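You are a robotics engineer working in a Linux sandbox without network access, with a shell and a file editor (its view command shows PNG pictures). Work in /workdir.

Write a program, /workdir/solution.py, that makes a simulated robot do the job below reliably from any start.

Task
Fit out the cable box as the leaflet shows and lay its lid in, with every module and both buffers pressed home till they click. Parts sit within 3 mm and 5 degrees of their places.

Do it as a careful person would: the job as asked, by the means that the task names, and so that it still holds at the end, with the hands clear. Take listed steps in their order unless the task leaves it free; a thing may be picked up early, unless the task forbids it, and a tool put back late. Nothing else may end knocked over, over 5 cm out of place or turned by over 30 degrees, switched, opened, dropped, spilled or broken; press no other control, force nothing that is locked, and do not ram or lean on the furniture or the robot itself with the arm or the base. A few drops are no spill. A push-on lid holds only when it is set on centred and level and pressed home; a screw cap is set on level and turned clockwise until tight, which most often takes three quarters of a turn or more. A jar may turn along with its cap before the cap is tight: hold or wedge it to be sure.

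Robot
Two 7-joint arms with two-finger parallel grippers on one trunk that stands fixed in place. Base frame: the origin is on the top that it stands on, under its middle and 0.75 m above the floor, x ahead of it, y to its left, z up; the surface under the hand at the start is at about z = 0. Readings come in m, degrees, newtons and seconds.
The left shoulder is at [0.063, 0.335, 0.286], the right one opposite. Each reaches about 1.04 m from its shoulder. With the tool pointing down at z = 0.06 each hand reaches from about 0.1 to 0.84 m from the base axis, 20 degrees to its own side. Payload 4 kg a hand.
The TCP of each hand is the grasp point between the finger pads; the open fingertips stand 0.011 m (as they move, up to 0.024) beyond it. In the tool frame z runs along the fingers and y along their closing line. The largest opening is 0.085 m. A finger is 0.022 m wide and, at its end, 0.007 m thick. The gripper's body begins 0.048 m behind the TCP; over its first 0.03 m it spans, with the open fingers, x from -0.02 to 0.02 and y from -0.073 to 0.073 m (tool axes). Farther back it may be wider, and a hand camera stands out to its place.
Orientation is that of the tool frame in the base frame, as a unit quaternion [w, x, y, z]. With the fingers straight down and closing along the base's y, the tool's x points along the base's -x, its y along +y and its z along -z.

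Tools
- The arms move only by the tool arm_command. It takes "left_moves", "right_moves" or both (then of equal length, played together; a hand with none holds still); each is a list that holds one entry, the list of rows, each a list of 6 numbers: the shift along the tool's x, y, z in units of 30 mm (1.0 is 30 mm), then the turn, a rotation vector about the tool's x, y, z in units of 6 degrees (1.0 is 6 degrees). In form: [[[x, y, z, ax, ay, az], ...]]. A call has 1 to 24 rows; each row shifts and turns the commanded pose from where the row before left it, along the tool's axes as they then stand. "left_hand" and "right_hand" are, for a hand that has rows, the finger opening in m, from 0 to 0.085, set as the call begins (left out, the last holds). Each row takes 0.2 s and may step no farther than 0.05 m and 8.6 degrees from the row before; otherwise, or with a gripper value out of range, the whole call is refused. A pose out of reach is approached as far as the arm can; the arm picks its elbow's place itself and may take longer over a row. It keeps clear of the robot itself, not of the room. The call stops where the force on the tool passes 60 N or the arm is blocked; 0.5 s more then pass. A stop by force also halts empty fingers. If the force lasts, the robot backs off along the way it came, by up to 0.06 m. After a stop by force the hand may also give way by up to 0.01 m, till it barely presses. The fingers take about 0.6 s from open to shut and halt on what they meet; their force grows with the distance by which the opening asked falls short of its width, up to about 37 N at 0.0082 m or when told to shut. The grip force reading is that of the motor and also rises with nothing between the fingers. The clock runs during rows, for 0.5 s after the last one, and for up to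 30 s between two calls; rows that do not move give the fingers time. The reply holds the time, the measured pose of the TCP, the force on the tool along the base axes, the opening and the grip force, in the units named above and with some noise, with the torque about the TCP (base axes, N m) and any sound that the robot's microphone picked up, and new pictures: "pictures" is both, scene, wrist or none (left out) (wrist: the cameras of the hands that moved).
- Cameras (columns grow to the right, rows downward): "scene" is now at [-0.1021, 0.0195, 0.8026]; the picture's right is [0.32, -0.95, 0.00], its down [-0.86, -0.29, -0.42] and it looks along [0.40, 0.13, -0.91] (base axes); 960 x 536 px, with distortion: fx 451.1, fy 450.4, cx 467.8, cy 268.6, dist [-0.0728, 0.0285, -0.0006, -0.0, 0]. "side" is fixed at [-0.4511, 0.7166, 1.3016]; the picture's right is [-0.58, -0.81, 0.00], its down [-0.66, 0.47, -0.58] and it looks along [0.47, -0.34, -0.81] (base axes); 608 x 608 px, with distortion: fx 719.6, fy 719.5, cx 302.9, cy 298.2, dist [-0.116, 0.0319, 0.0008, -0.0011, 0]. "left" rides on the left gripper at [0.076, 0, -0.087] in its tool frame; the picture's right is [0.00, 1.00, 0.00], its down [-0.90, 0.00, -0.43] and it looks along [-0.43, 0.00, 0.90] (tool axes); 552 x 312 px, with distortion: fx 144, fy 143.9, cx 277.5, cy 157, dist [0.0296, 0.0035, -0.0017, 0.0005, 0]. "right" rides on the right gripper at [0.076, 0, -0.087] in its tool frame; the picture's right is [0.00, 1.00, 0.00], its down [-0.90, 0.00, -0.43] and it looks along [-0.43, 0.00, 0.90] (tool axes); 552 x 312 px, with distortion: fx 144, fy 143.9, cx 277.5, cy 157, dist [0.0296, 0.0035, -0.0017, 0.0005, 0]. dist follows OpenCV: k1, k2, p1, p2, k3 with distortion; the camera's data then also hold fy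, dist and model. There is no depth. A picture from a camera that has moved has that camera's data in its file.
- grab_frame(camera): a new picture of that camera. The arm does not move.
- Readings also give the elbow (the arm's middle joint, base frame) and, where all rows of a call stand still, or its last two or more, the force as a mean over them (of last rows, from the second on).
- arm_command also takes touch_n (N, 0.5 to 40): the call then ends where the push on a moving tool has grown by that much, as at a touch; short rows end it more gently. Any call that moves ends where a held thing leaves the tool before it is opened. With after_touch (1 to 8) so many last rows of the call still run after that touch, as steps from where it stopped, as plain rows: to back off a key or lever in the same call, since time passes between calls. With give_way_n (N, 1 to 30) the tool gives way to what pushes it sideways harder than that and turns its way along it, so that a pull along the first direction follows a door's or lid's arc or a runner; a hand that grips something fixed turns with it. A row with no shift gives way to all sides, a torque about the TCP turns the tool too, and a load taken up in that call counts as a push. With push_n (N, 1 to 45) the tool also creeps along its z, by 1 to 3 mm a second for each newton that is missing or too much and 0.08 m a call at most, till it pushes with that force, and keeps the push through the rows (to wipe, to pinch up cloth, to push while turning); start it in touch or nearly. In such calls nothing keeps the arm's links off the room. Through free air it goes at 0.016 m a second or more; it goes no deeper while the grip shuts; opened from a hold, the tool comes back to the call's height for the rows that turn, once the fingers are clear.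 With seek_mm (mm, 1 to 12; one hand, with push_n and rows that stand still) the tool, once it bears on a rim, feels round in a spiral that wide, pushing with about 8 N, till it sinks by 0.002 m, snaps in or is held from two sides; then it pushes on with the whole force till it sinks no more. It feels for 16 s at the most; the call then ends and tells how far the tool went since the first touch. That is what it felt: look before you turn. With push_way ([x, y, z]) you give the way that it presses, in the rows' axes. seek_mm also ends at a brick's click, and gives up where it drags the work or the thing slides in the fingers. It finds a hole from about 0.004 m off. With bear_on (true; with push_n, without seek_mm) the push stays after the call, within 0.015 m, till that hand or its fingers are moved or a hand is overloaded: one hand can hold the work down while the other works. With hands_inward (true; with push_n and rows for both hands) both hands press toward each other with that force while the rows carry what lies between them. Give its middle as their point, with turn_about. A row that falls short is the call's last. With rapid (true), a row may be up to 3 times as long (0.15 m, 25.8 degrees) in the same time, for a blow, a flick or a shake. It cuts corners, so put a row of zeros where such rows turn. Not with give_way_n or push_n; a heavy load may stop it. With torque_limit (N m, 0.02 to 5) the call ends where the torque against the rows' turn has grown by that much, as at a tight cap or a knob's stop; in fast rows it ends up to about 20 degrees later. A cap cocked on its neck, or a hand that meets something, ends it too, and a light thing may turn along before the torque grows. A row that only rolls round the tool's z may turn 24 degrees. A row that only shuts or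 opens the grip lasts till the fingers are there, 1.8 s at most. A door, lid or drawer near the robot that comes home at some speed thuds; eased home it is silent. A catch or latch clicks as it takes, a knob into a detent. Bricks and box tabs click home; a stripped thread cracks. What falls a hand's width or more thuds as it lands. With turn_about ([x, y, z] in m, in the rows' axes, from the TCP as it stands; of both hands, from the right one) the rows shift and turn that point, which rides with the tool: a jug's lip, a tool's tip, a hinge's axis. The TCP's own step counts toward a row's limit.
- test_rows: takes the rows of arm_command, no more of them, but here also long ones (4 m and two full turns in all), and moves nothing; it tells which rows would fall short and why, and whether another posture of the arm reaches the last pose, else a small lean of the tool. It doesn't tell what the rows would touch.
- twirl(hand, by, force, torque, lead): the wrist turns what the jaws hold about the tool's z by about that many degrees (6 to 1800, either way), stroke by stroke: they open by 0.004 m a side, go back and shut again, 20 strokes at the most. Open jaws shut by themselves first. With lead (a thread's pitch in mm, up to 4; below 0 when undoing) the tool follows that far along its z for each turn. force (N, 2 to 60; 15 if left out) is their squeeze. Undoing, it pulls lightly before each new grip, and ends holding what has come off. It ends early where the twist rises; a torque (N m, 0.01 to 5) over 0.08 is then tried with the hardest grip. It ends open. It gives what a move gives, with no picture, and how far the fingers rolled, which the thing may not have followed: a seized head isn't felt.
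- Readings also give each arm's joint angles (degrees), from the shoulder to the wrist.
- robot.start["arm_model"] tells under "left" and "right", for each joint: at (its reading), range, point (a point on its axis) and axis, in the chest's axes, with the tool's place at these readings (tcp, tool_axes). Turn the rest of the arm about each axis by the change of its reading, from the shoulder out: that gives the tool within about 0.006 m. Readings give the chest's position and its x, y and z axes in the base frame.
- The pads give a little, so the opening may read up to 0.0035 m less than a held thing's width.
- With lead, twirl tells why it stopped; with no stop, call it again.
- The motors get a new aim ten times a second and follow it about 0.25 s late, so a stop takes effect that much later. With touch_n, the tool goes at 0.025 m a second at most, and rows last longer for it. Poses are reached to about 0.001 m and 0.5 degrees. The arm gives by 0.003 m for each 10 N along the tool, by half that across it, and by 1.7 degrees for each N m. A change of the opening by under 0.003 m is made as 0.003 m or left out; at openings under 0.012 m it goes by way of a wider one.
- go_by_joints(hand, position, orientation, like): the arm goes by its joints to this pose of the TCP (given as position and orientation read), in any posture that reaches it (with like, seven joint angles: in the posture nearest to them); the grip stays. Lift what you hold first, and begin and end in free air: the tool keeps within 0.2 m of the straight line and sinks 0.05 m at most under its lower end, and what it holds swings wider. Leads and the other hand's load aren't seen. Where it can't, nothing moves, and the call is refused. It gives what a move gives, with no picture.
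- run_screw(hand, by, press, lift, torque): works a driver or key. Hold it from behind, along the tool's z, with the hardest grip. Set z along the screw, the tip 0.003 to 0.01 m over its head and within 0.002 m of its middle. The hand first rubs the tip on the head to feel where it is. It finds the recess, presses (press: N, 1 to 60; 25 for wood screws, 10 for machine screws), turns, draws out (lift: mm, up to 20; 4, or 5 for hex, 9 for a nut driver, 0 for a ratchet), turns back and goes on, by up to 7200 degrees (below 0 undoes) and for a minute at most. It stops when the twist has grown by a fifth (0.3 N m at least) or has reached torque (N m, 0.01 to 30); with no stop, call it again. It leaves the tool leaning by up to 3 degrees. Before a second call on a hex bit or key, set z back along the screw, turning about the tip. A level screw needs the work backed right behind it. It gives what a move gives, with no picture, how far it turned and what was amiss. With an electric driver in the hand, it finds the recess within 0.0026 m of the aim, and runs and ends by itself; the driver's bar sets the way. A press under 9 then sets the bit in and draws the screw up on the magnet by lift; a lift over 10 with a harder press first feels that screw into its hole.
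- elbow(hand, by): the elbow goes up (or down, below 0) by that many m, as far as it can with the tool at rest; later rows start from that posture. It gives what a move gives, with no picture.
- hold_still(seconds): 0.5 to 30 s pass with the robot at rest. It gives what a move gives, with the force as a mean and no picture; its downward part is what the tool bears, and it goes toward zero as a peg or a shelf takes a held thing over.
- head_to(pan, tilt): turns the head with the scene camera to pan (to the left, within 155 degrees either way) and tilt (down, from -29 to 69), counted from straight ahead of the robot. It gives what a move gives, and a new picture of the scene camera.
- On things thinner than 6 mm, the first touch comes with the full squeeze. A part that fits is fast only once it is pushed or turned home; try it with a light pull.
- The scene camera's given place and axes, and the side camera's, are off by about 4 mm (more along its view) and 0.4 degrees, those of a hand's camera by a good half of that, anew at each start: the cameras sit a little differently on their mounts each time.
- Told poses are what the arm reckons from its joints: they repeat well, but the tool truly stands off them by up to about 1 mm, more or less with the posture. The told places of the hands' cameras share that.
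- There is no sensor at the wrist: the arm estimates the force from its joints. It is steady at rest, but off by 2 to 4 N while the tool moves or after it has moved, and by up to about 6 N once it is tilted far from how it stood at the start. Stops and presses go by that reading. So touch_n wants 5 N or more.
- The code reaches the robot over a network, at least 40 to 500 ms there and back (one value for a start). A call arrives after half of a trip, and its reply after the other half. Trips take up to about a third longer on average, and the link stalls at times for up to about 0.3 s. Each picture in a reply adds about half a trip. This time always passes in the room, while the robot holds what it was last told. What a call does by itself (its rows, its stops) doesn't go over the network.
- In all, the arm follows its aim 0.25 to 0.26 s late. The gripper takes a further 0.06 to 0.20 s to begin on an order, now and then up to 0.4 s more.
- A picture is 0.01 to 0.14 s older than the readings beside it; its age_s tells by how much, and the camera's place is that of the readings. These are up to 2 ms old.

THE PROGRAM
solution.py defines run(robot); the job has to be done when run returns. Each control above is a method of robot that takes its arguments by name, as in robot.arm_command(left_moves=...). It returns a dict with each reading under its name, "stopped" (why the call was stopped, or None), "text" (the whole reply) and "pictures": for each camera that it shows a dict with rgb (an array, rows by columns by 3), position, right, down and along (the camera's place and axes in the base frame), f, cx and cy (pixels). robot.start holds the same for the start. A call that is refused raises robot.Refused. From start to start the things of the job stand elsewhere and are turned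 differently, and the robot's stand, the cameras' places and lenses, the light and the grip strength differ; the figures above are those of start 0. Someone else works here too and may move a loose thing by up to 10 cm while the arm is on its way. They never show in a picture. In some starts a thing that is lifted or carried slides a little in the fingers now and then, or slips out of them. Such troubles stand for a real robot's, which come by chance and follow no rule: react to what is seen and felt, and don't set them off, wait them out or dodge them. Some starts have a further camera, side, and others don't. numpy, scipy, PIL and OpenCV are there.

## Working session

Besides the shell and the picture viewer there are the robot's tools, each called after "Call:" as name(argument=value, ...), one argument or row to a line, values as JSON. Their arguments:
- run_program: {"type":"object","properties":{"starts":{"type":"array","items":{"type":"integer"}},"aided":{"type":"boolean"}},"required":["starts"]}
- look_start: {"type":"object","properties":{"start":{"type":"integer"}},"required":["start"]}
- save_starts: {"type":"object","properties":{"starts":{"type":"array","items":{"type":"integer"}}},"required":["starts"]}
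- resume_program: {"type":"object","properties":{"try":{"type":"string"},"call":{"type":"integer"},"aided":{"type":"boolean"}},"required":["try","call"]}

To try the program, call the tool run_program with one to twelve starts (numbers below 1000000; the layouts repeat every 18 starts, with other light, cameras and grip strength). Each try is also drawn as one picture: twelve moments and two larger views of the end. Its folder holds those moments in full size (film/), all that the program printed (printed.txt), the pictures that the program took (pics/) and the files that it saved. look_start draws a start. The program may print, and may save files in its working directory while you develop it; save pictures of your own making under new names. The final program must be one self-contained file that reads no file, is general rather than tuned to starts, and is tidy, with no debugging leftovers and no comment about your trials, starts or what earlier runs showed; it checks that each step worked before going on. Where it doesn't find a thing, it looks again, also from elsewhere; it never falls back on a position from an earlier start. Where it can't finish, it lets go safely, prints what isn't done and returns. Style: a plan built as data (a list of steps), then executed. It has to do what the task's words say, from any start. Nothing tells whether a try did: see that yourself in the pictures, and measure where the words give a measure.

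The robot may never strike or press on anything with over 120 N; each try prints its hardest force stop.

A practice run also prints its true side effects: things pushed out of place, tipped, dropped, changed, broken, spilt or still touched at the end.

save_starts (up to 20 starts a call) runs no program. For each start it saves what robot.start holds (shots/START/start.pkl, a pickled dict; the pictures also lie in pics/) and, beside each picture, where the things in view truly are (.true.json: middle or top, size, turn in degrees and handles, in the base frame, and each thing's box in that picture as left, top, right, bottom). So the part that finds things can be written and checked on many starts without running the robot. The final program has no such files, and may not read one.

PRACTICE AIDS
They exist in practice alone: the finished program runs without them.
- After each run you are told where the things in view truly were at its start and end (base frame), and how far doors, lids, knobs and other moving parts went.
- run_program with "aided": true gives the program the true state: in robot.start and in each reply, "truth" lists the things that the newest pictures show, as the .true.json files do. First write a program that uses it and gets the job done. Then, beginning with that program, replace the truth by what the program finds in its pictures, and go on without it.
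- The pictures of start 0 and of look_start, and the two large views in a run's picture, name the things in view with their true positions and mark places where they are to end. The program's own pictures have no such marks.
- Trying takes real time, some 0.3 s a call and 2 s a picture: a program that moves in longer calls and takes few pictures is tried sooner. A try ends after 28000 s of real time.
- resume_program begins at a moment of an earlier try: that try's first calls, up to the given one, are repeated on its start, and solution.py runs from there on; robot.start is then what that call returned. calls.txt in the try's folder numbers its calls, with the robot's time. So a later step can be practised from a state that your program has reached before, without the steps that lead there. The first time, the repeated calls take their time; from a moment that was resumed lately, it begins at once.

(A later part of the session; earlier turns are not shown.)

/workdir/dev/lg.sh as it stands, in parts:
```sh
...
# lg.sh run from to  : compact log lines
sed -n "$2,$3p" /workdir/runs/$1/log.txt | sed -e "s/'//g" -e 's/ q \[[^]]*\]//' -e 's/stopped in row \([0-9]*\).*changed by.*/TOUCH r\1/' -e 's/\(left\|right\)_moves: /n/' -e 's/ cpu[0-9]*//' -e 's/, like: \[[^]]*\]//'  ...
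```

```bash
cd /workdir && python dev/t_hard.py 57 | cut -c1-130; n=$(grep -n "limit at 152" runs/057_start159/log.txt | cut -d: -f1); sed -n "$((n-24)),$((n+1))p" runs/057_start159/log.txt | sed -e "s/ cpu[0-9]* //" -e "s/'//g" -e "s/ q \[[^]]*\]//" | cut -c1-150;  sed -n "${n}p" runs/057_start159/log.txt | cut -c150-500; grep -n "152" runs/057_start159/calls.txt | cut -c1-400 | tail -2
```

```text
057_159  c126  switch   tilt   13 w 22 no   F  53 lat   3 drop  0.0 slid 1.2  | aside 0.3 high 6.7 askew 2.1
057_159  c178  switch   tilt   18 w 22 no   F  49 lat   2 drop  0.0 slid 1.3  | aside 0.3 high 4.8 askew 3.4
057_159  c227  switch   tilt   27 w 22 no   F  47 lat   2 drop  0.0 slid 0.4  | aside 0.8 high 5.1 askew 3.1
057_159  c279  switch   tilt   12 w 22 SNAP F  21 lat   5 drop  1.7 slid 0.7  | aside 0.7 high 5.0 askew 3.2
057_159  c342  socket   tilt   15 w  0 SNAP F  46 lat   6 drop  3.4 slid 1.0 PEAK 152 | aside 0.0 high 0.0 askew 0.0
057_159  c441  charger  tilt   13 w  0 SNAP F  45 lat   4 drop  3.7 slid 0.6  | aside 0.3 high 6.5 askew 2.2
057_159  c501  data     tilt    0 w  0 SNAP F  32 lat   4 drop  4.0 slid 0.6  | aside 0.3 high 6.5 askew 0.5
   c344 t716arm {right_moves: 1} (258.5 -159.9 68.8 | yaw -133.7 tilt 14.9) F [-3.4, 0.5, 21.8] w0.0   
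   c345 t717arm {right_moves: 1} (258.8 -159.7 68.1 | yaw -133.7 tilt 14.9) F [-3.0, 0.0, 29.1] w0.0   
   c346 t718arm {right_moves: 1} (258.8 -159.7 68.1 | yaw -133.8 tilt 14.9) F [-2.1, -2.2, 33.8] w0.0   
   c347 t719arm {right_moves: 1} (258.7 -159.7 68.0 | yaw -133.7 tilt 14.6) F [-0.3, -2.0, 33.5] w0.0   
   c348 t720arm {right_moves: 1} (258.6 -159.8 68.0 | yaw -133.7 tilt 14.5) F [-0.4, 0.7, 32.9] w0.0   
   c349 t721arm {right_moves: 1} (258.8 -160.0 68.0 | yaw -133.4 tilt 14.4) F [-4.7, 4.3, 35.7] w0.0   
   c350 t722arm {right_moves: 1} (258.9 -160.0 67.8 | yaw -133.6 tilt 14.5) F [-4.1, 2.8, 38.5] w0.0   
   c351 t723arm {right_moves: 1} (258.9 -159.9 67.8 | yaw -133.7 tilt 14.7) F [-2.8, -2.0, 38.8] w0.0   
   c352 t724arm {right_moves: 1} (258.8 -159.8 67.8 | yaw -133.7 tilt 14.6) F [-1.0, -3.3, 38.6] w0.0   
   c353 t725arm {right_moves: 1} (258.7 -159.9 67.8 | yaw -133.8 tilt 14.4) F [0.3, -2.4, 37.6] w0.0   
   c354 t726arm {right_moves: 1} (258.7 -160.0 67.7 | yaw -133.7 tilt 14.2) F [-1.1, 2.4, 40.3] w0.0   
   c355 t727arm {right_moves: 1} (258.8 -160.1 67.7 | yaw -133.5 tilt 14.1) F [-2.9, 5.3, 40.3] w0.0   
   c356 t728arm {right_moves: 1} (258.9 -160.1 67.7 | yaw -133.5 tilt 14.4) F [-5.3, 3.5, 41.0] w0.0   
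   c357 t729arm {right_moves: 1} (258.9 -159.9 67.6 | yaw -133.7 tilt 14.6) F [-3.7, -1.2, 45.1] w0.0   
   c358 t730arm {right_moves: 1} (258.8 -159.8 67.6 | yaw -133.9 tilt 14.7) F [0.6, -5.4, 42.5] w0.0   
   c359 t731arm {right_moves: 1} (258.8 -159.9 67.6 | yaw -133.8 tilt 14.4) F [0.4, -2.9, 44.3] w0.0   
   c360 t732arm {right_moves: 1} (258.7 -160.0 67.4 | yaw -133.7 tilt 13.9) F [1.5, 3.0, 43.5] w0.0   
   c361 t733arm {right_moves: 1} (258.8 -160.1 67.4 | yaw -133.6 tilt 14.1) F [-2.4, 4.9, 46.6] w0.0   
   c362 t734arm {right_moves: 1} (259.1 -160.2 67.3 | yaw -133.5 tilt 14.3) F [-5.9, 4.6, 47.7] w0.0   
   c363 t735arm {right_moves: 1} (259.2 -160.0 67.2 | yaw -133.6 tilt 14.7) F [-5.3, -1.5, 45.3] w0.0   
   c364 t736arm {right_moves: 1} (259.1 -159.9 67.2 | yaw -133.9 tilt 14.6) F [-1.6, -6.1, 47.6] w0.0   
   c365 t737arm {right_moves: 1} (258.9 -160.0 67.1 | yaw -133.8 tilt 14.3) F [0.9, -2.9, 46.2] w0.0   
   c366 t738arm {right_moves: 1} (258.9 -160.2 67.1 | yaw -133.7 tilt 13.8) F [1.5, 2.7, 45.2] w0.0   
   c367 t738arm {right_moves: 1} (259.1 -160.4 67.0 | yaw -133.4 tilt 13.8) F [-3.6, 5.3, 45.8] w0.0   
   c368 t740arm {right_moves: 1} (264.2 -160.7 63.6 | yaw -133.7 tilt 13.8) F [0.3, 1.1, 2.7] w0.0 [heard: snap] stopped in row 1 (right hand): the fo
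   c369 t742arm {right_moves: 23, touch_n: 12} (264.2 -160.8 63.6 | yaw -133.7 tilt 14.0) F [0.5, 2.4, 2.0] w0.0  stopped in row 8 (right hand): the f
ap'] stopped in row 1 (right hand): the force on the tool passed its limit at 152 N (the readings are from after the stop); the commanded pose is now the m 
152:152 426.8 s arm_command
```

```bash
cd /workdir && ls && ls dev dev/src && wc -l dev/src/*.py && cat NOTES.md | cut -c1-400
```

```text
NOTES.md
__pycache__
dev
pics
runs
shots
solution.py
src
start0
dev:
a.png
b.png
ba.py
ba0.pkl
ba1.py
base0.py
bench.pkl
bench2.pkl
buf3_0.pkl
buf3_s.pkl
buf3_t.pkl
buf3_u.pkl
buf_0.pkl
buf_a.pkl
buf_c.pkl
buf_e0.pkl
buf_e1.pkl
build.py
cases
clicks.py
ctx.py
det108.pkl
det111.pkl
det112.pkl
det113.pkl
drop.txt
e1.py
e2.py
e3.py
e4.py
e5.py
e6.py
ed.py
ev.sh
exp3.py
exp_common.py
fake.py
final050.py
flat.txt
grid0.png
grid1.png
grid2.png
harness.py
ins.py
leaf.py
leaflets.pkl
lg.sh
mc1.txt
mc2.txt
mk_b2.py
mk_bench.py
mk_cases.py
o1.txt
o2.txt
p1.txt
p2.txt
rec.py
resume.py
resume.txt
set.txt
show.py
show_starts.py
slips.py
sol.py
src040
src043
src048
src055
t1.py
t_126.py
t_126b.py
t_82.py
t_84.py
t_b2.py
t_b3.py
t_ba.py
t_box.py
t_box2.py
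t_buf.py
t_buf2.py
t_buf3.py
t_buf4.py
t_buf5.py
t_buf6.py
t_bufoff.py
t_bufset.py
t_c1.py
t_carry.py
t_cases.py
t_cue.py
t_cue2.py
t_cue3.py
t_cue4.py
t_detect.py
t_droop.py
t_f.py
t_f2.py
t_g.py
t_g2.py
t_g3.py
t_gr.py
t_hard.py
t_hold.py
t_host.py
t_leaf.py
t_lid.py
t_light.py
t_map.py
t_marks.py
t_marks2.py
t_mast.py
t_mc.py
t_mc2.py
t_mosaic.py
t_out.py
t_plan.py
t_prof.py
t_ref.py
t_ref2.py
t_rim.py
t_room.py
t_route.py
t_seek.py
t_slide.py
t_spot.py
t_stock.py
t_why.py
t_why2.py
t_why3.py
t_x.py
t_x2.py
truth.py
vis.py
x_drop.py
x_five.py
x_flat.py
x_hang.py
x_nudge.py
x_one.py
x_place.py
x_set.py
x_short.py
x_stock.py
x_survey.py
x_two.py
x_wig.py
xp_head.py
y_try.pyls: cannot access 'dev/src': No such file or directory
```

```bash
cd /workdir && cat dev/src/55_arm.py
```

```text
cat: dev/src/55_arm.py: No such file or directory
```

```bash
cd /workdir && wc -l src/*.py
```

```text
   103 src/10_geometry.py
   107 src/20_solids.py
   246 src/25_shapes.py
   122 src/30_view.py
   133 src/35_fit.py
    62 src/40_chain.py
   107 src/45_planner.py
    50 src/50_leaflet.py
   105 src/52_bench.py
   244 src/55_arm.py
    84 src/60_survey.py
   308 src/62_search.py
   196 src/64_scout.py
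   239 src/70_grasps.py
   372 src/75_work.py
    39 src/80_plan.py
  2517 total
```

```bash
cd /workdir && cat src/55_arm.py
```

```text
# ---------------------------------------------------------------- the robot

WIDE_OPEN = 0.085
STILL = [0.0] * 6
TOUCH, GENTLE, FIRM, STIFFNESS = 6, 12, (25, 40), 3500
# The forces of a hard press in turn. A part that snaps home is struck over twice as hard, so they end at 47 N.
PUSHES = [spoke * np.interp(index, (0, 5, 35), (0, 4, 10)) + (0, 0, np.interp(index, (0, 4, 20, 35), (0, 30, 43, 47)))
          for index, spoke in enumerate(np.tile(spokes(6), (6, 1)))]
# How far beside the elbow the line of the hardest push may pass before the elbow gives up.
ELBOW_LEVER = 0.22


class Refusal(Trouble):
    """The robot has refused a call, and nothing has moved."""


class Body:
    """The link to the robot, its newest readings and its cameras."""

    def __init__(self, robot, bench):
        self.robot, self.bench, self.reading, self.clicks = robot, bench, robot.start, 0
        chest = pose(robot.start["chest position"], np.transpose(robot.start["chest axes"]))
        self.arms = [Arm(name, Chain(robot.start["arm_model"][name], chest), self) for name in HANDS]
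        self.fixed_cameras = [camera for camera in robot.start["pictures"] if camera not in HANDS]

    def call(self, control, **arguments):
        try:
            reply = getattr(self.robot, control)(**arguments)
        except self.robot.Refused as refusal:
            raise Refusal(f"the robot refused {control}: {refusal}") from None
        if "left_position" in reply:
            self.reading = reply
        sounds = " ".join(line for line in reply["text"].splitlines() if line.startswith("heard"))
        self.clicks += ("snap" in sounds or "click" in sounds) - ("pop" in sounds)
        return reply

    def blinds(self, but=()):
        """What stands on the table and may hide things."""
        return STAND + LEAFLET_SOLIDS.moved(self.bench.leaflet) + self.bench.solids(but)

    def free_arms(self):
        """The arms that may move: while one holds a thing, only that one."""
        return [arm for arm in self.arms if not arm.other.held]

    def views(self, reply):
        robot = STAND + joined(arm.solids() for arm in self.arms)
        return [View(camera, picture, self.bench.mounts, robot) for camera, picture in reply["pictures"].items()]

    def overview(self):
        """New views of the cameras that stand in the room."""
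        return [view for camera in self.fixed_cameras for view in self.views(self.call("grab_frame", camera=camera))]


class Arm:
    """One arm with its gripper. While it works, the other stands upright and out of the way."""

    def __init__(self, name, chain, body):
        self.name, self.chain, self.body = name, chain, body
        self.held = self.hold = self.grasp = None
        self.failures = []

    def read(self, name):
        return np.array(self.body.reading[f"{self.name}_{name}"])

    @property
    def tool(self):
        return pose(self.read("position"), Rotation.from_quat(np.roll(self.read("orientation"), -1)).as_matrix())

    @property
    def opening(self):
        return float(np.clip(self.read("grip_width"), 0, WIDE_OPEN))

    @property
    def other(self):
        return next(arm for arm in self.body.arms if arm is not self)

    @property
    def parked(self):
        return self.tool[2, 3] > 1.1

    def solids(self):
        return link_solids(self.chain, self.read("joint angles")) + hand_solids(self.opening).moved(self.tool)

    def load(self):
        """What the hand holds, in the tool frame, wherever it may have swung or may yet sag."""
        if not self.held:
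            return Solids()
        pinch, holds = pose(self.grasp.tool[:3, 3]), [self.hold]
        if self.grasp.askew:
            holds += [self.hold @ pinch @ turn(x=swing) @ inverse(pinch) for swing in (-90, -45, 45, 90)]
        elif self.held.kind is FRAME:
            holds.append(partway(inverse(self.grasp.tool), self.hold, 1.5))
        return joined(self.held.shape.solids.moved(hold) for hold in holds)

    def clearance(self, without=None, other=None):
        """The room as this arm finds it without a thing, and with the other arm parked unless its solids are given."""
        bench, idle = self.body.bench, self.other
        other = other or link_solids(idle.chain, idle.read("joint angles") if idle.parked else idle.parking())
        moving = without or self.held
        room = STAND + other + bench.furniture() + bench.solids(bench.company(moving) if moving else ())
        return Clearance(self.chain, room, bench.floor, hand_solids(self.opening) + self.load())

    def misgivings(self, tool):
        """A cost for each time that work has failed in about this pose."""
        return sum(1.5 * ramp(np.trace(failure[:3, :3].T @ tool[:3, :3]), 2.3, 2.85)
                   for failure in self.failures if apart(failure, tool) < 0.02)

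    def parking(self):
        """The nearest upright posture that is well clear of the wall."""
        now, bench = self.read("joint angles"), self.body.bench
        postures = np.array([folded(swing, fold, np.clip(now[6], -90, 90))
                             for fold in UPRIGHT_FOLDS for swing in range(-150, 151, 15)])
        gaps = Clearance(self.chain, MAST + bench.furniture(), bench.floor, hand_solids(WIDE_OPEN)).of_arm(postures)
        return postures[np.argmin(np.abs(postures[:, 0] - now[0]) + 3 * postures[:, 1] - 30 * gaps / MM)]

    def command(self, control, **arguments):
        reply = self.body.call(control, **arguments)
        if self.held:
            self.mind_hold(gone="left the tool" in (reply["stopped"] or ""))
        return reply

    def mind_hold(self, gone):
        """Keep track of the held thing. If the fingers have closed farther, it has slipped out, turned or bowed."""
        thing, grasp = self.held, self.grasp
        self.body.bench.move(thing, self.tool @ self.hold)
        narrowed = grasp.width - self.opening > min(5 * MM, 0.6 * grasp.squeeze)
        if narrowed and not grasp.light and (gone or self.opening < 2 * MM):
            thing.found, self.held = False, None
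            raise Trouble(f"the {thing.kind.name} slipped out of the fingers")
        if (narrowed or gone) and not grasp.askew:
            self.grasp = replace(grasp, askew=True)
            raise Trouble(f"the {thing.kind.name} has shifted in the fingers")

    def rows(self, rows, opening=None, **options):
        if opening is not None:
            options[f"{self.name}_hand"] = float(np.clip(opening, 0, WIDE_OPEN))
        return self.command("arm_command", **{f"{self.name}_moves": [rows]}, **options)

    def rows_by(self, goals, step):
        """The rows that lead straight from pose to pose."""
        tools = [self.tool]
        for goal in goals:
            tools += between(tools[-1], goal, step, 6)
        return [np.append(within(last, new[:3, 3]) / (30 * MM), twist(last, new) / 6).tolist()
                for last, new in zip(tools, tools[1:])]

    def reaches(self, goals):
        reply = self.body.call("test_rows", **{f"{self.name}_moves": [self.rows_by(goals, 20 * MM)[:24]]})
        return "fall short" not in reply["text"]

    def glide(self, goal, step=12 * MM, **options):
        """Move the tool straight to a pose, in rows of at most this step. Tells whether it was stopped."""
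        rows = self.rows_by([goal], step)
        return any(self.rows(rows[first:first + 24], **options)["stopped"] for first in range(0, len(rows), 24))

    def feel(self, goal, step=1.5 * MM):
        """Glide towards a pose till the tool meets something. Tells whether it did, as two stops in one place show."""
        stop = None
        while self.glide(goal, step, touch_n=TOUCH):
            if stop is not None and apart(stop, self.tool) < 0.8 * MM:
                return True
            stop = self.tool
        return False

    def press(self, force):
        """Press straight down till the force is reached; the robot then eases off by itself."""
        self.glide(raised(self.tool, -force * 1.15 * MM), force * 0.05 * MM, touch_n=force)

    def bear_down(self):
        """Press down harder and harder till a click is heard, then ease off. To keep the part from jamming, the push
        sways to all sides and is otherwise kept straight, as far as the elbow allows."""
        def row(way):
            return np.append(way @ self.tool[:3, :3] / (30 * MM), STILL[3:]).tolist()

        clicks, slack, ways = self.body.clicks, self.read("ft_force"), []
        for last, push in zip(PUSHES, PUSHES[1:]):
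            force = self.read("ft_force") - slack
            line = unit(force - (*last[:2], 0))
            if np.linalg.norm(np.cross(self.read("position") - self.read("elbow"), line)) > ELBOW_LEVER:
                force[:2] = last[:2]
            ways.append(np.clip((force - push) / STIFFNESS, -4 * MM, 4 * MM))
            if self.rows([row(ways[-1])])["stopped"]:
                return
            if self.body.clicks > clicks:
                break
        self.rows([row(-np.sum(ways, 0) / 5)] * 5)

    def seek(self):
        """Feel round for the opening that the held thing is to sink into."""
        self.rows([STILL] * 2, push_n=10, seek_mm=4, push_way=(-self.tool[2, :3]).tolist())

    def spread(self, opening):
        self.rows([STILL], opening)

    def ready_fingers(self, opening):
        """Set the empty fingers to an opening, away from everything if they might meet something here."""
        before, clearance = self.opening, self.clearance()
        clearance.hand = joined(hand_solids(width) for width in np.linspace(before, opening, 7))
        if abs(opening - before) > MM and clearance.of_hand(self.tool) < MARGIN / 2:
            self.park()
        self.spread(opening)
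        if self.opening > 1.1 * opening + 1.5 * MM:
            self.spread(before)
            raise Trouble(f"something is between the {self.name} fingers")

    def release(self, opening):
        self.held = None
        self.spread(opening)

    def look(self):
        return self.body.views(self.rows([STILL], pictures="wrist"))[0]

    def park(self):
        if not self.parked:
            self.follow(self.parking())

    def travel(self, posture):
        self.other.park()
        self.follow(posture)

    def follow(self, goal):
        """Go to a posture by a route that is clear of everything known."""
        care = {"peril": self.body.bench.peril, "strays": 2} if self.held else {}
        route = self.clearance(other=self.other.solids()).route(self.read("joint angles"), goal, **care)
        for start, end in zip(route, route[1:]):
            self.hop(start, end)

    def hop(self, start, end):
        """Move the joints evenly, in pieces that the robot accepts and along which the tool keeps near a line."""
        tools = self.chain.forward(np.linspace(start, end, 9))[0]
        path, orientation = tools[:, :3, 3], np.roll(Rotation.from_matrix(tools[-1, :3, :3]).as_quat(), 1)
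        sag = min(path[0, 2], path[-1, 2]) - path[:, 2].min()
        if np.linalg.norm(path - np.linspace(path[0], path[-1], 9), axis=1).max() < 0.16 and sag < 0.03:
            with suppress(Refusal):
                reply = self.command("go_by_joints", hand=self.name, position=path[-1].tolist(),
                                     orientation=orientation.tolist(), like=end.tolist())
                if reply["stopped"]:
                    raise Trouble(f"the {self.name} arm was stopped on its way: {reply['stopped']}")
                return
        if np.abs(end - start).max() > 8:
            self.hop(start, (start + end) / 2)
            self.hop((start + end) / 2, end)
        elif self.glide(tools[-1]):
            raise Trouble(f"the {self.name} arm was stopped on its way")
```

```bash
cd /workdir && cat src/75_work.py
```

```text
# ---------------------------------------------------------------- handling the parts

ATTEMPTS = 24


@dataclass(eq=False)
class Step:
    """Fit a part to its seat in the box. It meets the box `entry` over the seat and has found its opening once it is
    below `catch`. Where there is a flat `ledge` so far behind the opening, the part's height is first felt on it.
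    A part that is to lie `flush` is afterwards felt against the frame."""
    words: str
    kind: Kind
    seat: np.ndarray
    entry: float
    catch: float
    clicks: bool = False
    ledge: float = 0.0
    flush: bool = False


class Fitter:
    """Carries out steps, and checks each before it goes on."""

    def __init__(self, body):
        self.body, self.bench, self.scout = body, body.bench, Scout(body)
        self.box, self.approved, self.nudging = self.bench.the(BOX), pose(), False

    def prepare(self):
        self.scout.take_stock()
        self.scout.complete_stock(self.table_height())

    def table_height(self):
        """Feel the table's height at a free spot."""
        for spot in free_spots(self.body, Thing(BUFFER))[:5]:
            with suppress(Trouble), self.fingertips_over(Thing(BUFFER, pose(spot))) as arm:
                return self.feel_table(arm)
        raise Trouble("the table's height could not be felt")

    def seat(self, step):
        return self.box.place @ step.seat

    def make_room(self, steps):
        """Shift the open box a little if the hands cannot get at all these steps' seats where it stands."""
        origin = self.box.place
        if self.bench.host is not self.box or apart(origin, self.approved) < 2.5 * MM:
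            return
        for _ in range(3):
            take, place = box_shift(self.body, steps, origin)
            if take:
                with trying("shift the box"):
                    self.drag_box(take, place)
                self.scout.locate(self.box)
            if not take or apart(self.box.place, place) < 3 * MM:
                break
        self.approved = self.box.place

    def drag_box(self, way, place):
        with self.coming_by(way) as arm:
            self.grip(arm, way, self.box)
            try:
                arm.glide(raised(arm.tool, 3 * MM))
                for _ in range(2):
                    goal = way.poses(place)[-1]
                    arm.glide(raised(goal, arm.tool[2, 3] - goal[2, 3]), 3 * MM, touch_n=40)
                arm.glide(raised(arm.tool, -3 * MM))
            finally:
                arm.release(way.opening)
                self.bench.move(self.box, pose((*self.box.place[:2, 3], place[2, 3]), place[:3, :3]))

    def regroup(self):
        """After trouble, find the box again if it is lost and lay down what a hand still holds. A light grasp gives
        no sure sign of a loss, so a part that is then missing is taken to have dropped where the trouble began."""
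        if not self.box.found:
            self.scout.locate(self.bench.host)
        for arm in self.body.arms:
            if part := arm.held:
                last = part.place
                self.let_go(arm)
                if arm.grasp.light and not self.scout.examine(part, part.place, LIKELY):
                    part.place, part.found = last, False

    def carry_out(self, step):
        """Look at the part and do what it needs next, till it has clicked or, if it has no catch, till it is seen or
        felt in its seat. There a black part hardly shows, nor does a flush one, so these are followed by touch."""
        part = self.bench.loose(step.kind, self.seat(step))
        clicks, presses, felt, seated, progress = self.body.clicks, 0, np.inf, False, -1
        by_touch = step.flush or step.kind.colour == "black"
        for attempt in range(ATTEMPTS):
            with trying(step.words):
                self.regroup()
                if not (by_touch and -3 * MM < felt < step.catch):
                    self.scout.locate(part, doubted=(attempt - progress) % 4 == 0)
                aside, high, askew = misfit(part, self.seat(step))
                down = not step.clicks and -3 * MM < felt < (1.1 if step.flush else 2.3) * MM and presses >= by_touch
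                entered = aside < (3 + 2 * step.flush) * MM and abs(high) < step.catch + (2 + 2 * step.flush) * MM
                if down and aside < 5 * MM and abs(high) < 4 * MM and askew < 8:
                    seated = True
                elif entered and askew < 20 and presses < (4 if step.clicks else 2):
                    presses += 1
                    felt = self.press_on(part, step)
                else:
                    presses, felt = 0, np.inf
                    if self.nudging or attempt == progress + 2:
                        self.scout.check_round(part)
                    felt = self.bring(part, step)
                progress = attempt
            if seated or (step.clicks and self.body.clicks > clicks):
                part.place, part.found, part.fitted = self.seat(step), self.box.found, True
                return
        raise Trouble(f"the {part.kind.name} is not in its seat")

    def press_on(self, part, step):
        """Press a part into its seat with the fingertips. Gives how high over it the part is then felt."""
        host = self.bench.host
        datum = self.press_top(host, host.place) if step.flush else 0
        felt = self.press_top(part, self.seat(step), hard=step.clicks) - datum
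        part.place = raised(self.seat(step), max(felt, 0))
        return felt

    def press_top(self, thing, place, hard=False):
        """Press on a thing's top. Gives how much higher that is than with the thing in a place."""
        with self.fingertips_over(thing, hard) as arm:
            if arm.feel(raised(arm.tool, -25 * MM)):
                if hard:
                    arm.bear_down()
                arm.press(GENTLE)
            return hand_solids(arm.opening).bottoms(arm.tool) - carry(place, thing.shape.corners)[:, 2].max()

    def bring(self, part, step):
        """Take a part to its seat or, where no one grasp leads there, to a stopover on the table. Nudge it first
        where there is no grasp, or where the best one keeps failing; for a part that lies on something, once is enough.
        Gives how high over its seat it was felt to stop."""
        seat = self.seat(step)
        take, give, place = next_move(self.body, part, seat, step.entry)
        patience = 1 if self.bench.aloft(part.shape, part.place) else 2
        balky = take and part.kind.small and take.arm.misgivings(take.stroke[-1]) > patience
        self.nudging = not take or (balky and not self.nudging)
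        if self.nudging:
            self.nudge(part)
            return np.inf
        with self.coming_by(take) as arm:
            self.grip(arm, take, part)
            self.lift(arm, take)
        if part.kind is FRAME:
            give = self.allow_for_droop(arm, give, place, step.entry * (place is seat))
        if place is seat:
            return self.insert(give, step)
        self.lay_down(give, place)
        return np.inf

    def nudge(self, part):
        """Shove or drag a part with the fingertips out of a corner where no hand can take it."""
        way, place = way_out(self.body, part)
        dragging = hand_solids(0).bottoms(way.stroke[-1]) > part.middle[2]
        with self.coming_by(way) as arm:
            if arm.feel(way.stroke[2], 5 * MM) or arm.feel(raised(way.stroke[-1], -15 * MM * dragging)) != dragging:
                raise Trouble(f"the fingers did not come down by the {part.kind.name} as they should")
            if dragging:
                arm.glide(raised(arm.tool, -1.2 * MM))
            stretch = (place - part.place)[:3, 3]
            arm.glide(pose(stretch + unit(stretch) * 8 * MM) @ arm.tool, 2.2 * MM, touch_n=GENTLE)
            arm.feel(raised(arm.tool, 5 * MM) if dragging else raised(way.stroke[-1], 2 * MM), 5 * MM)
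            part.place = place

    @contextmanager
    def coming_by(self, way):
        """Bring the arm to an approach's hover, and draw it back from wherever the work has ended."""
        arm = way.arm
        try:
            if not arm.held:
                arm.ready_fingers(way.opening)
            arm.travel(way.posture)
            if not arm.reaches(way.stroke[2::2]):
                arm.failures += [way.stroke[-1]] * 3
                raise Trouble(f"the {arm.name} arm would fall short")
            try:
                yield arm
            finally:
                hover, _, mouth, _, _ = way.stroke
                if arm.tool[2, 3] < mouth[2, 3]:
                    arm.glide(raised(arm.tool, mouth[2, 3] - arm.tool[2, 3]), 6 * MM)
                arm.glide(hover)
        except Trouble:
            arm.failures.append(way.stroke[-1])
            raise

    @contextmanager
    def fingertips_over(self, part, hard=False):
        """Bring the fingertips over a part. A hard press wants the elbow near, and is made in a new way each time."""
        def cost(way):
            elbow = way.arm.chain.forward(way.posture[None])[1][0, 3]
            lever = np.linalg.norm((elbow - part.middle)[:2])
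            return way.cost + 0.3 * way.arm.parked + hard * 15 * max(lever - ELBOW_LEVER, 0)

        ways = approaches(self.body.arms, part, part.place, part.shape.presses, laden=False).values()
        if not ways:
            raise Trouble(f"no hand can press on the {part.kind.name}")
        way = min(ways, key=cost)
        way.arm.failures += [way.stroke[-1] @ turn(z=flip) for flip in (0, 180) if hard]
        with self.coming_by(way) as arm:
            arm.feel(way.stroke[-1], 5 * MM)
            yield arm

    def feel_table(self, arm):
        """Lower the fingertips onto the table and give its height."""
        hand = hand_solids(arm.opening)
        met = arm.feel(raised(arm.tool, self.bench.height - 12 * MM - hand.bottoms(arm.tool)))
        height = hand.bottoms(arm.tool)
        if not met or height > self.bench.height + 10 * MM:
            raise Trouble("the fingers did not come down on the table")
        return height

    def grip(self, arm, way, part):
        """From the hover, look at the part once more, come down round it and close the fingers."""
        name, grasp = part.kind.name, way.grasp
        if not self.scout.refit(part, [arm.look()]):
            raise Trouble(f"the {name} is not where it was")
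        hover, mouth, tool = way.poses(part.place)
        arm.glide(hover)
        blocked, tips = arm.feel(mouth, 5 * MM), hand_solids(grasp.width).bottoms(tool)
        if not blocked and tips < self.bench.height + 2.5 * MM:
            rise = self.feel_table(arm) - self.bench.height
            tool = raised(tool, rise)
            blocked = abs(rise) > 3 * MM or (not grasp.light and arm.glide(tool))
        elif not blocked:
            blocked = arm.feel(tool, 3 * MM)
            if grasp.light and not blocked:
                arm.feel(raised(tool, min(part.middle[2] - 6 * MM - tips, 0)))
        if blocked:
            raise Trouble(f"the fingers met something on their way round the {name}")
        arm.spread(grasp.width - grasp.squeeze)
        if abs(arm.opening - grasp.width) > min(4.5 * MM, grasp.squeeze / 2):
            arm.spread(way.opening)
            raise Trouble(f"the fingers did not close on the {name} as they should")
        arm.grasp = replace(grasp, tool=grasp.tool @ pose(within(tool, arm.tool[:3, 3]) * (1, 0, 1)))
        arm.held, arm.hold = part, inverse(arm.grasp.tool)

    def lift(self, arm, way):
        """Lift a small part clear, unless it drags something heavy along."""
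        start, part = arm.tool, arm.held
        hover, mouth, _ = way.poses(part.place)
        goals = (mouth, partway(mouth, hover, 0.2)) if part.kind.small else ()
        if any(arm.glide(goal, 5 * MM, touch_n=GENTLE) for goal in goals):
            arm.feel(start, 5 * MM)
            arm.release(way.opening)
            raise Trouble(f"the {part.kind.name} is caught on something")

    def allow_for_droop(self, arm, way, place, entry):
        """Look at the lifted frame. If it droops, raise it clear and give an approach in which the hand leans to
        keep it level."""
        self.scout.study_hold(arm, [arm.look()], 0)
        grasp = replace(arm.grasp, tool=inverse(arm.hold))
        if np.linalg.norm(twist(arm.grasp.tool, grasp.tool)) < 6:
            return way
        arm.glide(raised(arm.tool, max(self.bench.height + 30 * MM - arm.load().bottoms(arm.tool), 0)))
        return approaches([arm], arm.held, place, [grasp], entry).get((arm, grasp), way)

    def lay_down(self, way, place):
        """Set the held part on the table; a grommet without pressing, since it would bend."""
        with self.coming_by(way) as arm:
            mouth, tool = way.poses(place)[1], place @ way.like @ inverse(arm.hold)
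            if arm.feel(mouth, 5 * MM) and arm.tool[2, 3] > mouth[2, 3] + 20 * MM:
                raise Trouble(f"something is in the way of the {arm.held.kind.name}")
            arm.feel(raised(tool, 0.3 * MM if arm.held.kind is GROMMET else -6 * MM))
            self.bench.move(arm.held, raised(place, self.bench.height - arm.held.shape.solids.bottoms(place)))
            arm.release(way.opening)

    def ease_down(self, way, place):
        """Lower the frame, which may hang from its rail, along an arc; if it comes to stand, tip it over flat."""
        with self.coming_by(way) as arm:
            for stop in way.stroke[1:]:
                if arm.feel(stop, 4 * MM):
                    break
            self.bench.move(arm.held, place)
            arm.release(way.opening)
            arm.glide(raised(way.stroke[-1], arm.tool[2, 3] - way.stroke[-1, 2, 3]), 4 * MM, touch_n=GENTLE)

    def insert(self, way, step):
        """Put the held part into its seat. Later tries allow for its having swivelled or slid unseen along the pads."""
        with self.coming_by(way) as arm:
            if not any(self.enter(arm, way, step, *slip) for slip in ((0, 0), (5, 0), (2, 6 * MM), (2, -6 * MM))):
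                raise Trouble(f"the {step.kind.name} does not go in")
            part = arm.held
            arm.release(way.opening)
        _, felt, _ = misfit(part, self.seat(step))
        if part.kind.small:
            self.scout.refit(self.bench.host, [arm.look()])
        part.place = self.seat(step)
        return felt

    def enter(self, arm, way, step, swivel, slide):
        """Line the held part up over its seat by sight and let it down by feel. Tells whether it went in."""
        def goal(over, behind=0.0):
            return allowance @ self.seat(step) @ shift(0, behind, over) @ way.like @ inverse(arm.hold)

        def height():
            return arm.tool[2, 3] - goal(0)[2, 3]

        allowance = pose(np.cross(arm.tool[:3, 1], (0, 0, slide if arm.tool[2, 0] > 0 else -slide)))
        for _ in range(2):
            views = [arm.look()] + ([] if step.kind.small else self.body.overview())
            self.scout.study_hold(arm, views, swivel)
            self.scout.watch_box(views)
            arm.feel(goal(step.entry + MOUTH), 5 * MM)
        if step.ledge:
            arm.feel(goal(step.entry + MOUTH, step.ledge), 3 * MM)
            if arm.feel(goal(0, step.ledge)):
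                arm.hold = inverse(arm.tool) @ raised(arm.held.place, step.entry - height())
            arm.glide(raised(arm.tool, 3 * MM))
            arm.feel(goal(step.entry + 3 * MM), 3 * MM)
        arm.feel(goal(step.entry + 2 * MM))
        clicks = self.body.clicks
        for leeway in (0, 2.5 * MM, 2.5 * MM):
            if leeway:
                arm.seek()
            arm.feel(raised(arm.tool, -height() - 6 * MM))
            if step.clicks and height() < min(step.catch + leeway, step.entry - MM):
                self.press_home(arm, clicks)
            if self.body.clicks > clicks or height() < (0.7 if leeway or step.clicks else 0.4) * step.catch:
                return True
        arm.glide(goal(step.entry + 2 * MOUTH))
        return False

    def press_home(self, arm, clicks):
        """Press harder and harder till more than so many clicks have been heard."""
        for force in FIRM:
            arm.press(force)
            if self.body.clicks > clicks:
                break

    def let_go(self, arm):
        """Lay down at a free spot what a hand holds, a grommet rather on edge than flat."""
        part = arm.held
        hanging = part.kind is FRAME and arm.grasp.askew
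        if hanging:
            arm.feel(raised(arm.tool, max(self.bench.height + 0.23 - arm.tool[2, 3], 0)), 5 * MM)
        for spot, anyhow in itertools.product(free_spots(self.body, part, haste=arm.grasp.askew), (False, True)):
            ways = [(arching(way, place) if hanging else way, place)
                    for place in stopovers(self.body, part, spot, anyhow)
                    for way in approaches([arm], part, place, [arm.grasp]).values()]
            if any(np.isfinite(way.cost) for way, _ in ways):
                put_down = self.ease_down if hanging else self.lay_down
                return put_down(*min(ways, key=lambda entry: entry[0].cost + 3 * abs(entry[1][2, 0])))
        raise Trouble(f"there is no place to lay the {part.kind.name} down")

    def withdraw(self):
        """Lay down what is still held, if need be on whatever is under it, and take the hands clear."""
        for arm in sorted(self.body.arms, key=lambda arm: not arm.held):
            with suppress(Trouble):
                if arm.held:
                    self.let_go(arm)
            with suppress(Trouble):
                if arm.held and arm.feel(raised(arm.tool, self.bench.height - arm.tool[2, 3]), 5 * MM):
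                    arm.release(arm.opening + 8 * MM)
                    arm.glide(raised(arm.tool, LEAD))
                if not arm.held and self.bench.leaflet is not None:
                    arm.park()


@contextmanager
def trying(words):
    try:
        yield
    except Trouble as trouble:
        print(f"While trying to {words}: {trouble}.")


def misfit(part, seat):
    """How far a part's middle lies beside and over its place in a seat, and by how much the part is turned."""
    x, y, z = within(seat, part.middle) - part.shape.middle
    turns = min((twist(seat @ like, part.place) for like in part.shape.likes), key=np.linalg.norm)
    return np.hypot(x, y), z, np.linalg.norm(turns[:2] if part.kind is BUFFER else turns)
```

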